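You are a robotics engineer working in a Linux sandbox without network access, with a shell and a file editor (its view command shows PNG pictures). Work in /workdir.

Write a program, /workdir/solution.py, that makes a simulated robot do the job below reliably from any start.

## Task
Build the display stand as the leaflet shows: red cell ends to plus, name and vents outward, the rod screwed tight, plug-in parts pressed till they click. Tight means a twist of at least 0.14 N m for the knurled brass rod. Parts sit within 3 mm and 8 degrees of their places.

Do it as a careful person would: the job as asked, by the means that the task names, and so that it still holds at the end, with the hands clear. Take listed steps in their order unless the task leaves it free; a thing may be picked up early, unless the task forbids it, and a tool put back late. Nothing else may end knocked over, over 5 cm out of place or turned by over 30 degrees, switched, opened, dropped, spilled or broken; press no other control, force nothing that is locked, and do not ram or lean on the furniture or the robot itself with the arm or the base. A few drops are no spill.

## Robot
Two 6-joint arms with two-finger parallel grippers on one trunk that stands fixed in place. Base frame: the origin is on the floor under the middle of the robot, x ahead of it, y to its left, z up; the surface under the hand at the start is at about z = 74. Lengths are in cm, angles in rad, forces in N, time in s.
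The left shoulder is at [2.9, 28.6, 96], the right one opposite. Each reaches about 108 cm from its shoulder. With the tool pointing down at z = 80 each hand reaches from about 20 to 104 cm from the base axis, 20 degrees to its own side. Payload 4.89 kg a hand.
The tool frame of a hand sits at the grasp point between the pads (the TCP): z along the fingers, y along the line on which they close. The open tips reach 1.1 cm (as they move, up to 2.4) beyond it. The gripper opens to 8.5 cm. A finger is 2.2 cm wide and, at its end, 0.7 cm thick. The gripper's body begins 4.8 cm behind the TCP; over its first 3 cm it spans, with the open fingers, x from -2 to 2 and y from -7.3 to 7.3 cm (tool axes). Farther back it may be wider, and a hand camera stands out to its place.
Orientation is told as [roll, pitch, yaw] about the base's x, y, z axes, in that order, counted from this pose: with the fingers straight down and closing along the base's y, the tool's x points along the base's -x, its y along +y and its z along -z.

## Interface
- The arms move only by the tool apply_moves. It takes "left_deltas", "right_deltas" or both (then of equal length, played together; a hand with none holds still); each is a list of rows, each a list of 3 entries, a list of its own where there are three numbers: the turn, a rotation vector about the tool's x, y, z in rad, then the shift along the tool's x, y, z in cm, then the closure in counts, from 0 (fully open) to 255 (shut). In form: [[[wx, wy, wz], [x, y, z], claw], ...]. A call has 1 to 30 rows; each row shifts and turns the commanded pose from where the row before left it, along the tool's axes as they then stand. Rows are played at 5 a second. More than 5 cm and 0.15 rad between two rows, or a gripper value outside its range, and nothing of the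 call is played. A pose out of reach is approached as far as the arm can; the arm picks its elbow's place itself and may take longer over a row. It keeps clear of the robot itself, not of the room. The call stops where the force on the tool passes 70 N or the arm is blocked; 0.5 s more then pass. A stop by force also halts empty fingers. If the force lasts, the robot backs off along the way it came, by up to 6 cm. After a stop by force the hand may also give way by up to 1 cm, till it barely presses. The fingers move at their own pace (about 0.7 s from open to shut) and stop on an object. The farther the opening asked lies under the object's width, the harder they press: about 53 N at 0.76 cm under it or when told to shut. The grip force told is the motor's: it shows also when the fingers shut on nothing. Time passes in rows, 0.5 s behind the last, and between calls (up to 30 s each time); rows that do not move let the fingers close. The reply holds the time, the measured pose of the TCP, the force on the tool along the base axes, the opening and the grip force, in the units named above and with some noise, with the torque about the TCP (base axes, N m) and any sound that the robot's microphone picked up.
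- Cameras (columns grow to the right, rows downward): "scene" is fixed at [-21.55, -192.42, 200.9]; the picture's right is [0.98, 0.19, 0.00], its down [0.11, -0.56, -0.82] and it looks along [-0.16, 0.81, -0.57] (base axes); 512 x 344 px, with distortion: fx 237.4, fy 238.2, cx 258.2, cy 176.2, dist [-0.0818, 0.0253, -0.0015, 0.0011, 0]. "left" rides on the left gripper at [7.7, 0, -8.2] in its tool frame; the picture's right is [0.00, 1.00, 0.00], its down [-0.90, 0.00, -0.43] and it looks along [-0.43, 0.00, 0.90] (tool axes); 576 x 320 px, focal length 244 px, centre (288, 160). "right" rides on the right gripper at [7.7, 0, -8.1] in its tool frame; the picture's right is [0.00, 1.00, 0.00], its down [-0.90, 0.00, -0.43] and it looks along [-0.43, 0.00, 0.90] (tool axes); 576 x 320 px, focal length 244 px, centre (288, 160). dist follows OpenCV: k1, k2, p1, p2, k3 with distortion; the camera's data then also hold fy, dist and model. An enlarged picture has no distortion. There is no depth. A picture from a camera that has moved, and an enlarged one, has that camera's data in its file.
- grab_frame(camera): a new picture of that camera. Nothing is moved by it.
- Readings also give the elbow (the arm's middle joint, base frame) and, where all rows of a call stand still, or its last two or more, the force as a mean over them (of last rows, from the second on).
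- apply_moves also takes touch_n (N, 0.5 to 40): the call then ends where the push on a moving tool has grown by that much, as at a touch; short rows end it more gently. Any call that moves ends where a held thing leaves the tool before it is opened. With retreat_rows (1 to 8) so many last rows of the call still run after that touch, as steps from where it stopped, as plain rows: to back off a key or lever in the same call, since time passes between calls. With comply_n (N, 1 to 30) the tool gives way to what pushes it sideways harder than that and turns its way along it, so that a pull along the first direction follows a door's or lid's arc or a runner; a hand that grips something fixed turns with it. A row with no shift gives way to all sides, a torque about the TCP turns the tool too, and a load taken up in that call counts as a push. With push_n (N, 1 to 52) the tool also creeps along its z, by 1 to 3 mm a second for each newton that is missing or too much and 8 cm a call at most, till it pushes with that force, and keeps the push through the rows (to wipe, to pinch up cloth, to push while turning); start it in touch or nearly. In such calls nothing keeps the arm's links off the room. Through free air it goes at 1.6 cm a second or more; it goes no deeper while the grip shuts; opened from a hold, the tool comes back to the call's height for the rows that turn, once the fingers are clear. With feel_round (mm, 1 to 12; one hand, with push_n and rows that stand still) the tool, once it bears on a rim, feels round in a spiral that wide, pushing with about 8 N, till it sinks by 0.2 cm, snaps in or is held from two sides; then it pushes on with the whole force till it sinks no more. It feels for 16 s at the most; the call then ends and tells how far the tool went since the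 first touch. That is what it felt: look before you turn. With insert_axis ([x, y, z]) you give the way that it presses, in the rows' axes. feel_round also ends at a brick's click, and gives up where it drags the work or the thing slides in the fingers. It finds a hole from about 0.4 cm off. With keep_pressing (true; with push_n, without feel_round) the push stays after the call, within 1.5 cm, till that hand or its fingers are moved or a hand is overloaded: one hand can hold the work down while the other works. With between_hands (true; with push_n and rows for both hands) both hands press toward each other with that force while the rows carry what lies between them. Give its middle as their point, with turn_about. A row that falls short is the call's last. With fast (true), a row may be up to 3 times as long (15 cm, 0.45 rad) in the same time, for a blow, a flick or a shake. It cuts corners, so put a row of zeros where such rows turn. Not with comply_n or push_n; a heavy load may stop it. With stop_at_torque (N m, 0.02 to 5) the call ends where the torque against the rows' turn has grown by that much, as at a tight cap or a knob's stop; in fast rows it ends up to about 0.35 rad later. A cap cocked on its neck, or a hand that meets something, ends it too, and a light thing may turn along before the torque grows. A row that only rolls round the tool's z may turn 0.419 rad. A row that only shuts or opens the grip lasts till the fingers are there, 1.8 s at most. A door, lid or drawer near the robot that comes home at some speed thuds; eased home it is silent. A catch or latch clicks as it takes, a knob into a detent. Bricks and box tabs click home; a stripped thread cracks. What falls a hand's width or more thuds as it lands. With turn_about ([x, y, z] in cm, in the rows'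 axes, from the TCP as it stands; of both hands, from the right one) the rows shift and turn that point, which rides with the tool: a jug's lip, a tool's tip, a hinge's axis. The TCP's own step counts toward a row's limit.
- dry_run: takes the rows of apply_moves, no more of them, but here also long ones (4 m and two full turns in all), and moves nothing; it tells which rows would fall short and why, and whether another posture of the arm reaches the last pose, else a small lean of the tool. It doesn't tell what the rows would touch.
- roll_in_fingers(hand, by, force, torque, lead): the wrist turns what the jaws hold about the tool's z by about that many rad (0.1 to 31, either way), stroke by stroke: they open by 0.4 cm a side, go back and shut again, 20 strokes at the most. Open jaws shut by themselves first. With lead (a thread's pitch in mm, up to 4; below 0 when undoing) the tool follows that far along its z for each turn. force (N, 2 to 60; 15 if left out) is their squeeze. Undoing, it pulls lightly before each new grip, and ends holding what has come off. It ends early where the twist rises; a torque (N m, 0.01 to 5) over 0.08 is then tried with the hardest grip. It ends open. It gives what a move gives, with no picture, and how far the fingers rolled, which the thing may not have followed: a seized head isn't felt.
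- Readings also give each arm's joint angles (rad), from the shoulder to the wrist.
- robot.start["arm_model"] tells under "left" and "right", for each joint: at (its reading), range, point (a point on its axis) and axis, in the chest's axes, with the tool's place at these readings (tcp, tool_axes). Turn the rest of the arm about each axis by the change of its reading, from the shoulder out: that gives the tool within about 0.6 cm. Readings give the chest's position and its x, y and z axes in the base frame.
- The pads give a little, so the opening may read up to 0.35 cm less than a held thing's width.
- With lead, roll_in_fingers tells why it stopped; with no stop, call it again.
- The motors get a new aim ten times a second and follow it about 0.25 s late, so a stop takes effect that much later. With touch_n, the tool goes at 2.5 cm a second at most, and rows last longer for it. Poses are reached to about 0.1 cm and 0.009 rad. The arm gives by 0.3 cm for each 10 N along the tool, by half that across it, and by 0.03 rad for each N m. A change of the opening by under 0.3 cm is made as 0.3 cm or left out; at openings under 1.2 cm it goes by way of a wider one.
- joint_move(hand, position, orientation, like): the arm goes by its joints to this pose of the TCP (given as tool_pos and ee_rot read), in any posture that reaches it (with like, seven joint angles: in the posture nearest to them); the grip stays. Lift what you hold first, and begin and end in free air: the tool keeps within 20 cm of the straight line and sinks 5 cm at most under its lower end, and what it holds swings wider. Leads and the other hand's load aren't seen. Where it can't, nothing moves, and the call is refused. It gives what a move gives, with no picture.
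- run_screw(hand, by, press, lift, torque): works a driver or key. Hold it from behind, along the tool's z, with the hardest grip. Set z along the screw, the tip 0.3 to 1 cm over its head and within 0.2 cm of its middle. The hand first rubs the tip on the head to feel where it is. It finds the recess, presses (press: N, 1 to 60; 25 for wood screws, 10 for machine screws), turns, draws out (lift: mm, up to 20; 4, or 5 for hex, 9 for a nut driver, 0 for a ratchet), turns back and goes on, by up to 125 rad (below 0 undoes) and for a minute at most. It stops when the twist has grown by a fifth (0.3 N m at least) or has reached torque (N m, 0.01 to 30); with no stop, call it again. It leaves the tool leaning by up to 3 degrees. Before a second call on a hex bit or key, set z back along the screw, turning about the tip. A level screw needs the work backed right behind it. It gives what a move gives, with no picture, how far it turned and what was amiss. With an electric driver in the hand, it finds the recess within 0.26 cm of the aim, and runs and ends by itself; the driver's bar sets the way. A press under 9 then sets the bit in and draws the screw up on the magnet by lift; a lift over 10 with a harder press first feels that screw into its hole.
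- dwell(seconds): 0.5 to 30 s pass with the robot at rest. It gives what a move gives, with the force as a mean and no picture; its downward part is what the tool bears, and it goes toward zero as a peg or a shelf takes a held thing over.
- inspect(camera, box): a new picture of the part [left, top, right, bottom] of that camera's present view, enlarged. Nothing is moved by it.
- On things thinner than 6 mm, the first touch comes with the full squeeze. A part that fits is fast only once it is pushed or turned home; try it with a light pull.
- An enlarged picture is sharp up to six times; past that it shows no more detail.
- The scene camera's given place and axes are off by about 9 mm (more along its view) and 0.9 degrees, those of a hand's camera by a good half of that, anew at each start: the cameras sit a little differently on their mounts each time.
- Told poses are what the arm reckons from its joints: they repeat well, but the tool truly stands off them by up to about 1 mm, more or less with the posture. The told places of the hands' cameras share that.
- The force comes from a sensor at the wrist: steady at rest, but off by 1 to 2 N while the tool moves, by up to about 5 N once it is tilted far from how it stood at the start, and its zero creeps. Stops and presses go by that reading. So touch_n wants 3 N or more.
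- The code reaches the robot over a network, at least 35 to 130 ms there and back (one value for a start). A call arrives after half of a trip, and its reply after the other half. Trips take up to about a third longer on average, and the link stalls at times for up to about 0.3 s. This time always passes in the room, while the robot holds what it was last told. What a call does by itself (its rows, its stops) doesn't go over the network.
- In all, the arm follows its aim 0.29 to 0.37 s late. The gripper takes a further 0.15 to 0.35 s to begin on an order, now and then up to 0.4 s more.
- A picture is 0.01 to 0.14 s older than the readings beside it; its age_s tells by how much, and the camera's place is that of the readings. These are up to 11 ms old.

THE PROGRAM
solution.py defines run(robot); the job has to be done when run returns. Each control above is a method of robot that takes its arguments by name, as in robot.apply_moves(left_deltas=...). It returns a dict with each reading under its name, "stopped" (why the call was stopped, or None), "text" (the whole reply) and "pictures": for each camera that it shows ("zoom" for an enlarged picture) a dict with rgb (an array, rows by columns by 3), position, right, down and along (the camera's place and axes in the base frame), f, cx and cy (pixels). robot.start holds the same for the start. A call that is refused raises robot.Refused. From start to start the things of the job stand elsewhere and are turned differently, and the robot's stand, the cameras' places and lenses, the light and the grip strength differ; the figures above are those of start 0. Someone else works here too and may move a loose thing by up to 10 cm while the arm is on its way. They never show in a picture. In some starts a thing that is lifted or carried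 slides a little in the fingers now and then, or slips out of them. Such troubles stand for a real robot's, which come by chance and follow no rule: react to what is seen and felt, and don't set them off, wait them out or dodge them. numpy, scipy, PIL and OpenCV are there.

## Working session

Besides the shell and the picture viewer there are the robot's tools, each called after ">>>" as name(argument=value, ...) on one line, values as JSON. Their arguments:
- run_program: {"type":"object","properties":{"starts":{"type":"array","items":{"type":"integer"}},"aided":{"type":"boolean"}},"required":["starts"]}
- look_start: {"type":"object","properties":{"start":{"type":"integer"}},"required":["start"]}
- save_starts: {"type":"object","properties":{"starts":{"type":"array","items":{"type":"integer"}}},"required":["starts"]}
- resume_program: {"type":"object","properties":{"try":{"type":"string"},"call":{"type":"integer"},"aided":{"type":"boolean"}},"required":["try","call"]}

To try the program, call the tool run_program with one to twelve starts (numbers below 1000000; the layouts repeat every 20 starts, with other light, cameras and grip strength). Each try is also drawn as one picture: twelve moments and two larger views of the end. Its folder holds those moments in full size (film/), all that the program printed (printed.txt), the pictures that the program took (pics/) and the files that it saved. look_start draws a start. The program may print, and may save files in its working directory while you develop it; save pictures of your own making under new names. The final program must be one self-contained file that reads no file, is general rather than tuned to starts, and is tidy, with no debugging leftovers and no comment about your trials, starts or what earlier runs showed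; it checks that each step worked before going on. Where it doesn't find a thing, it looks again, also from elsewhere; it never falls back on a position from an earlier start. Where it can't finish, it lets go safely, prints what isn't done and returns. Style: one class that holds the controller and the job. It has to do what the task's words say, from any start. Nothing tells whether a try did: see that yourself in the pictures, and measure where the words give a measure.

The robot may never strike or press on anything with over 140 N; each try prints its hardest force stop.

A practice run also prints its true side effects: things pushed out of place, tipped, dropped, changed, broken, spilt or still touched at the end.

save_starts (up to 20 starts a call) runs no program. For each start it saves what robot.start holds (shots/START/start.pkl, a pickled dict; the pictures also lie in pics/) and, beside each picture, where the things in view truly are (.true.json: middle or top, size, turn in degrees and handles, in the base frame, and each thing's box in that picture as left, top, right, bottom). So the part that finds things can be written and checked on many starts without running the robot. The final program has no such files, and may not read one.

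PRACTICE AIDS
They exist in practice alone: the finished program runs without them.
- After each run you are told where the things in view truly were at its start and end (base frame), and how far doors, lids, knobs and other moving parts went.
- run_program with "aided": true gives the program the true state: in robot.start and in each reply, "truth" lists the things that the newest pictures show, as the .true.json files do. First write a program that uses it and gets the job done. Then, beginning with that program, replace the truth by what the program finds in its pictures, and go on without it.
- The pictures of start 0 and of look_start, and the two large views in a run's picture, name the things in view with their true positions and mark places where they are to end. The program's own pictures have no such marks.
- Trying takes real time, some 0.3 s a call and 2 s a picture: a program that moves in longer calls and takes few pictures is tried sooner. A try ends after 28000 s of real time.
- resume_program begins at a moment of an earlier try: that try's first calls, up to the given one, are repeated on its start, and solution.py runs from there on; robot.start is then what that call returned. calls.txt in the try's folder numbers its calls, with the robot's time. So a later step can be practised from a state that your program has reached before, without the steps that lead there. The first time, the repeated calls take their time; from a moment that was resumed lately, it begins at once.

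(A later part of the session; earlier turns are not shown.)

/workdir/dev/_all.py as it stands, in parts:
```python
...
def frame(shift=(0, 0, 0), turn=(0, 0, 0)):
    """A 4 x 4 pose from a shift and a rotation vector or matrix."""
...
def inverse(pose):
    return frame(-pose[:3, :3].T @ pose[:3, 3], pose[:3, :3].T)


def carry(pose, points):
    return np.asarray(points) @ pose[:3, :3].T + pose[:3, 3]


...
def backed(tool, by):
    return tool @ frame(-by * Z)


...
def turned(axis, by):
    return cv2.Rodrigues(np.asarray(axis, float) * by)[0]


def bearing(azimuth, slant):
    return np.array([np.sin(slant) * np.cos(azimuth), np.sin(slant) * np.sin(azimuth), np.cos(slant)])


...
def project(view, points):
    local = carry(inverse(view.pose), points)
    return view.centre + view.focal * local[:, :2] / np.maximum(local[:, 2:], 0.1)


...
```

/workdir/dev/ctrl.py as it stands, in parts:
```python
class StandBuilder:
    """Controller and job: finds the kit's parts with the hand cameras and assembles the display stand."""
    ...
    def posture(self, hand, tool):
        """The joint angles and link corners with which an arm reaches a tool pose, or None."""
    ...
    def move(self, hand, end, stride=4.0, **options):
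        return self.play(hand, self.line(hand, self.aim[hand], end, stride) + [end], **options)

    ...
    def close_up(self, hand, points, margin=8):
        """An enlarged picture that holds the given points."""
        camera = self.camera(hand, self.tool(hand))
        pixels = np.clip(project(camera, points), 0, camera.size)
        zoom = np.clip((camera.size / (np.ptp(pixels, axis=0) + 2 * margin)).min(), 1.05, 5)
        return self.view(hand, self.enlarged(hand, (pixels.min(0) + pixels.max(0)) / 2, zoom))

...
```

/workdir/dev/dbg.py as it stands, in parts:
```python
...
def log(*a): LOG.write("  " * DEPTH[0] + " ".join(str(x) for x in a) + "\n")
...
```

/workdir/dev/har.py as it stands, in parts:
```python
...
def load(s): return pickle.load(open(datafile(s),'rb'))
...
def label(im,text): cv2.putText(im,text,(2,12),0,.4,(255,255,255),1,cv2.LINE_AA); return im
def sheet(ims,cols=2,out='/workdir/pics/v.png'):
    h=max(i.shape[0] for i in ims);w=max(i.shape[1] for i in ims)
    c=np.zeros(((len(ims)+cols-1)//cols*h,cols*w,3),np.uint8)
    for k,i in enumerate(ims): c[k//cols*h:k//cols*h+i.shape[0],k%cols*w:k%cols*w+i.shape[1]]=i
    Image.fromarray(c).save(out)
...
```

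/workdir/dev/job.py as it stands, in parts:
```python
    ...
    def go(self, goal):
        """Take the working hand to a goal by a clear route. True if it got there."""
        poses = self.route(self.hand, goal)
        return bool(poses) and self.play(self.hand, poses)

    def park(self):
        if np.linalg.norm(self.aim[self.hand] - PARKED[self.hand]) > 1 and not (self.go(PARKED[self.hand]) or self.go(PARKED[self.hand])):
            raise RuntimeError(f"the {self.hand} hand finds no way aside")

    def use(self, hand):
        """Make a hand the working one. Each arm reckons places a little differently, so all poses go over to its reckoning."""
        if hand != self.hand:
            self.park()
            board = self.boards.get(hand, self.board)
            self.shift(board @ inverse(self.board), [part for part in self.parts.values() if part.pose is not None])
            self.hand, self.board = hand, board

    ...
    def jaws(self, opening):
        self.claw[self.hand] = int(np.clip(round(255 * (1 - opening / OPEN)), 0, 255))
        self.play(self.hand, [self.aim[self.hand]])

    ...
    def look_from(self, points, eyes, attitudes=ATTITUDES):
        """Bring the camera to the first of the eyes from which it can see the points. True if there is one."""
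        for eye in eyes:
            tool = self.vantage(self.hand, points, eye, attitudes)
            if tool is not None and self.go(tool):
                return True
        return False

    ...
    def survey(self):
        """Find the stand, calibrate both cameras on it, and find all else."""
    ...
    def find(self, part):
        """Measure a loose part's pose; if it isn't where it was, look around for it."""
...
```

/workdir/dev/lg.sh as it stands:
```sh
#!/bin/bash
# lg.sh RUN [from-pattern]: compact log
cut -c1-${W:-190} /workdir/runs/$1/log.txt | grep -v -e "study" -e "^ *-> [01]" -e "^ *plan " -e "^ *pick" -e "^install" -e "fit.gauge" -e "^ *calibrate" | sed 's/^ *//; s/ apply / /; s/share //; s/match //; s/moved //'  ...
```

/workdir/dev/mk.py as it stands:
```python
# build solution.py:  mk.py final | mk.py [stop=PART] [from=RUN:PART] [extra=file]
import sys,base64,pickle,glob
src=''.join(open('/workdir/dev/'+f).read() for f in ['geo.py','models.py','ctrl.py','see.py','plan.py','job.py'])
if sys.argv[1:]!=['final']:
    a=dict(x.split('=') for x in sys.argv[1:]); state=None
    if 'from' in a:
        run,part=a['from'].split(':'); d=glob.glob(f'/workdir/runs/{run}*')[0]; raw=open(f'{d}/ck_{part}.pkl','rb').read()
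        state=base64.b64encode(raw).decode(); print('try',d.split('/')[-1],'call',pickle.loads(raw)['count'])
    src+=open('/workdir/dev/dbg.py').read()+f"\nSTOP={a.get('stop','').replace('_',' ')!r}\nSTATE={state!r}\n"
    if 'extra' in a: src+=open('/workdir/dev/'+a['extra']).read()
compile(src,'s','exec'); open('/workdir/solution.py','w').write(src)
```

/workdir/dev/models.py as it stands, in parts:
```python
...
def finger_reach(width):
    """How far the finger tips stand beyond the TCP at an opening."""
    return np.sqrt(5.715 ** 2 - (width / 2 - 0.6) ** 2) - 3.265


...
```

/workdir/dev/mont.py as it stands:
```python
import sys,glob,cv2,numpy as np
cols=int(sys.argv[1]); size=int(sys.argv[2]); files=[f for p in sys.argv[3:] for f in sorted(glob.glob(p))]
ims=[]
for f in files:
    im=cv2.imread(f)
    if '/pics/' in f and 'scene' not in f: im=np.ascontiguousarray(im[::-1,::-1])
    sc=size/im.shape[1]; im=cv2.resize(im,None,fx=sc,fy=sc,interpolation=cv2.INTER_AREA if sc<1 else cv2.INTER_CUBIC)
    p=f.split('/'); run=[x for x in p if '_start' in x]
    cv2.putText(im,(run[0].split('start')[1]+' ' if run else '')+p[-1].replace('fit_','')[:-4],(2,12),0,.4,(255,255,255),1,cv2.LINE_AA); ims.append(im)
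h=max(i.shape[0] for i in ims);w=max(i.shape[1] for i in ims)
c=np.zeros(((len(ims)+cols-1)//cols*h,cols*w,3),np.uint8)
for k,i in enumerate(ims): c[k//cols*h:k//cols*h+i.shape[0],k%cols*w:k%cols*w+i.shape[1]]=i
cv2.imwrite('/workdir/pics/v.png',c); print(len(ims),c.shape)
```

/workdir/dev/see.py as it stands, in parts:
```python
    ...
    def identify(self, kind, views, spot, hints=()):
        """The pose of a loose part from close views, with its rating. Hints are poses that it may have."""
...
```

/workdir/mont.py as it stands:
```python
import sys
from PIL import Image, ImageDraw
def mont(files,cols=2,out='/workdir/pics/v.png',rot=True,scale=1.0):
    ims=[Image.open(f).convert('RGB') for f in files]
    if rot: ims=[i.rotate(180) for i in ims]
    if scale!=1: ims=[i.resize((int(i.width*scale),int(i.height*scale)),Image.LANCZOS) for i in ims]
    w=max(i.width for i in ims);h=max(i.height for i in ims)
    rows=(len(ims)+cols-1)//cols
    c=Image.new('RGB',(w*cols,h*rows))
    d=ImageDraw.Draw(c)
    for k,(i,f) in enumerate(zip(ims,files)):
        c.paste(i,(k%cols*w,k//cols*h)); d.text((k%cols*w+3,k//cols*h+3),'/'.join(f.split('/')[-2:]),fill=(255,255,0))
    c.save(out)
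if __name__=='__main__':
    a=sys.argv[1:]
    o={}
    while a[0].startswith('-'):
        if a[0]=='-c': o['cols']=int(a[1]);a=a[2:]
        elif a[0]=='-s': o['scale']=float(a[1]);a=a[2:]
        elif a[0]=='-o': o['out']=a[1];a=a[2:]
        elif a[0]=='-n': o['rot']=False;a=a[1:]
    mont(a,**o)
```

```bash
cd /workdir/dev && W=140 ./lg.sh 016_start1 "found name panel" | head -36 | grep -v "glance\|identify"; python3 mont.py 5 260 ../runs/016_start1/fit_02{10,39,41,66}_*weigh* ../runs/016_start6/fit_0304*
```

```text
found name panel <[71.96 27.61 74.97] 0> height None true[.04 -.11 -.07] tilt0
weigh long panel #208 0.91 0.15 [.1 .1 .47] [.01 .07 .01] true[-.14 -.27 -.58] tilt0
insert name panel @208
weigh long panel #210 0.94 0.16 [.01 .03 .02] [. -. .] true[.08 .21 -.58] tilt4
fit[refit_host] stand #211 0.81 0.22 [.064 -.027 .008] [. . .001]
settle x5 off [-.02 .09 .14] rot [-.002 -.002 .004] p[62.33 4.92 85.09]
#217 t398 l n30 push6 comp1 p[62.23 4.79 84.08] f[0.4, -0.9, 3.7] w0.6 
#218 t405 l n30 push6 comp1 p[62.22 4.78 84.05] f[-0.5, 1.6, 7.4] w0.6 
#219 t412 l n30 push8 comp1 p[62.19 4.78 84.] f[-0.5, 0.8, 7.6] w0.6 
#220 t429 l n8 push10 feel2 p[62.19 4.82 83.82] f[5.4, 5.1, 7.0] w0.6 went: [-0.01, 0.03, -0.15]
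#221 t436 l n30 push10 comp1 p[62.32 4.8 83.81] f[1.5, 0.5, 8.7] w0.6 
#222 t442 l n30 push12 comp1 p[62.33 4.8 83.79] f[0.1, 1.3, 13.2] w0.6 
after name panel height 3.359 fast False true[.13 .42 -1.07] tilt15
found name panel <[62.35 2.25 78.1] 5> height 2.283 true[.06 .64 .01] tilt15
weigh long panel #239 0.98 0.22 [-.04 .01 .01] [.01 -. .01] true[.05 .66 -.01] tilt15
insert name panel @239
weigh long panel #241 0.99 0.22 [.01 -.01 .02] [. . .] true[.04 .71 -.06] tilt10
fit[refit_host] stand #242 0.83 0.14 [-.003 -.011 .005] [. . .001]
settle x1 off [-.01 -.02 -.07] rot [-.002 -.004 .001] p[62.27 5.08 85.4]
#244 t480 l n30 push6 comp1 p[62.26 4.91 83.26] f[0.8, -2.4, 4.1] w0.6 
#245 t485 l n24 push6 comp1 p[62.27 4.85 83.2] f[-0.4, 0.1, 5.7] w0.6 
#246 t491 l n23 push8 comp1 p[62.28 4.83 83.19] f[-1.4, 2.0, 7.5] w0.6 
#247 t508 l n8 push10 feel2 p[62.28 4.96 83.14] f[0.8, 2.0, 6.8] w0.6 went: [-0.01, 0.14, -0.04]
#248 t513 l n23 push10 comp1 p[62.38 4.95 83.15] f[0.6, 0.5, 10.1] w0.6 
#249 t518 l n23 push12 comp1 p[62.55 4.98 83.07] f[1.8, -0.7, 10.9] w0.6 
after name panel height 2.775 fast False true[-.07 .83 -.49] tilt15
found name panel <[64.01 3.03 77.83] 23> height None true[-.97 .24 .44] tilt15
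weigh long panel #266 0.95 0.36 [-.02 .03 .02] [.01 . .01] true[-.18 .23 .42] tilt23
5 (260, 1300, 3)
```

View /workdir/pics/v.png

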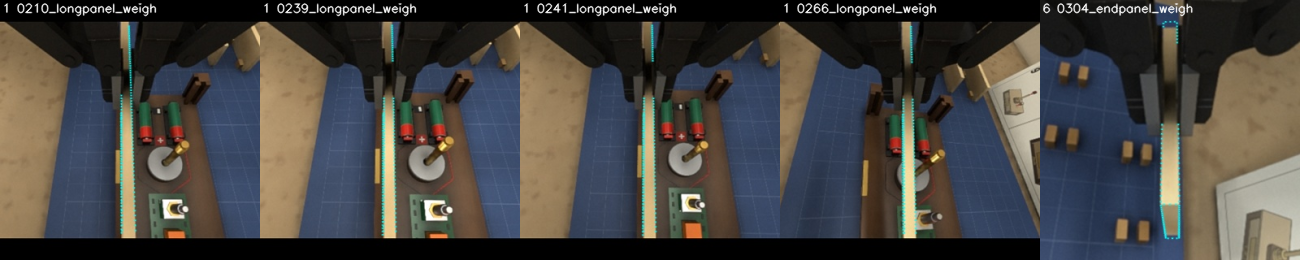

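```bash
cd /workdir/dev
cat > exp2.py <<'EOF'

def work(self):
    self.survey(); self.use("left"); out={}
    for name,az in (("name panel",np.pi),("vent panel",0)):
        p=self.parts[name]; self.find(p); m=carry(p.pose,p.body.middle); pts=carry(p.pose,p.body.corners)
        for sl in (0.65,0.95) if az else (0.5,0.68):
            if self.look_from(pts,[m+d*bearing(az+a,sl) for d in (22,26,30) for a in (0,.3,-.3,.6,-.6)]):
                v=self.close_up("left",pts); out[name,sl]=(v.rgb,v.pose,v.focal,v.centre,p.pose)
    pickle.dump(out,open("faces.pkl","wb"))
    self.park()
    # hand-over geometry without a panel
    s=-1; zp=np.array([0,s*.707,.707]); xp=np.array([0,s*.707,-.707]); P=frame((48,0,98),np.c_[xp,np.cross(zp,xp),zp])
    def tool(axis,base,point,lean,side,bite,w):
        along=turned(axis,lean)@base
        return P@frame(np.array(point)+(bite-finger_reach(w))*along,np.c_[np.cross(side*axis,along),side*axis,along])
    for ya,la,yb,lb in ((7,0,-2.9,0),(3.2,.5,-1.5,.3),(3.2,0,-1.5,0),(3.2,.5,0,0)):
        As=[tool(Z,X,(0,ya,2.2),l,sd,.15,4.4) for l in (la,-la) for sd in (1,-1)]
        Bs=[tool(X,-Z,(0,yb,3.5),l,sd,.6,.6) for l in (lb,-lb) for sd in (1,-1)]
        A=max((t for t in As if self.posture("left",t)),key=lambda t:(inverse(P)@t)[1,3]+.01*t[0,0]*-1)
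        B=max((t for t in Bs if self.posture("right",t)),key=lambda t:-(inverse(P)@t)[1,3]+.01*t[0,0]*-1)
        self.hand="left"; self.jaws(4.4); r1=self.go(A)
        self.hand="right"; self.jaws(1.6); r2=self.go(backed(B,7)); r3=self.move("right",B,1.0)
        log("TEST",ya,la,yb,lb,r1,r2,r3,(self.tool("right")-B)[:3,3],self.reply["right_force"])
        self.robot.inspect(camera="right",box=[0,0,576,320]); self.robot.inspect(camera="left",box=[0,0,576,320])
        self.hand="left"; self.jaws(5.6); r4=self.move("left",backed(A,7),1.0); log("back",r4)
        self.hand="right"; self.move("right",backed(B,9),2.0)
StandBuilder.work=work
EOF
python3 mk.py stop=none extra=exp2.py
```

```text
(no output)
```

>>> run_program(starts=[5])

```text
start 5: the program ran to its end; ended at 168 s after 104 calls; force stops 0; side effects: none; picture: runs/017_start5/film.png
truly, at the start (base frame, cm): ballast weight middle [54.4, 16.8, 75.7], turned 31.0 degrees; name panel middle [67.0, 27.5, 77.1], turned -90.0 degrees; vent panel middle [72.0, 27.5, 77.1], turned -90.0 degrees; end panel middle [77.0, 33.0, 77.1], turned -90.0 degrees; end panel middle [77.0, 21.5, 77.1], turned -90.0 degrees; stand lid middle [73.1, -31.0, 75.8], turned 77.0 degrees; brass flange middle [60.0, -15.0, 75.4], turned -90.0 degrees; green cell middle [38.2, 21.4, 74.7], turned -125.0 degrees; green cell middle [56.9, 26.0, 75.6], turned -90.0 degrees; dimmer board middle [51.6, 34.2, 76.0], turned -176.0 degrees; orange relay middle [71.7, 40.5, 75.7], turned 142.0 degrees; knurled brass rod middle [56.9, -36.0, 75.8], turned 156.0 degrees; padded rod head middle [62.7, -33.7, 75.8], turned 94.0 degrees; dimmer knob middle [51.6, -27.9, 75.7], turned 92.0 degrees; stand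 floor middle [62.0, 2.0, 79.4], turned -90.0 degrees; blue project board middle [64.5, 2.0, 74.9], turned -90.0 degrees
truly, at the end (base frame, cm): ballast weight middle [54.4, 16.8, 75.7], turned 31.0 degrees; name panel middle [67.0, 27.5, 77.1], turned -90.0 degrees; vent panel middle [72.0, 27.5, 77.1], turned -90.0 degrees; end panel middle [77.0, 33.0, 77.1], turned -90.0 degrees; end panel middle [77.0, 21.5, 77.1], turned -90.0 degrees; stand lid middle [73.1, -31.0, 75.8], turned 77.0 degrees; brass flange middle [60.0, -15.0, 75.4], turned -90.0 degrees; green cell middle [38.2, 21.4, 74.7], turned -125.0 degrees; green cell middle [56.9, 26.0, 75.6], turned -90.0 degrees; dimmer board middle [51.6, 34.2, 76.0], turned -176.0 degrees; orange relay middle [71.7, 40.5, 75.7], turned 142.0 degrees; knurled brass rod middle [56.9, -36.0, 75.8], turned 156.0 degrees; padded rod head middle [62.7, -33.7, 75.8], turned 94.0 degrees; dimmer knob middle [51.6, -27.9, 75.7], turned 92.0 degrees; stand floor middle [62.0, 2.0, 79.4], turned -90.0 degrees; blue project board middle [64.5, 2.0, 74.9], turned -90.0 degrees
real 121s
```

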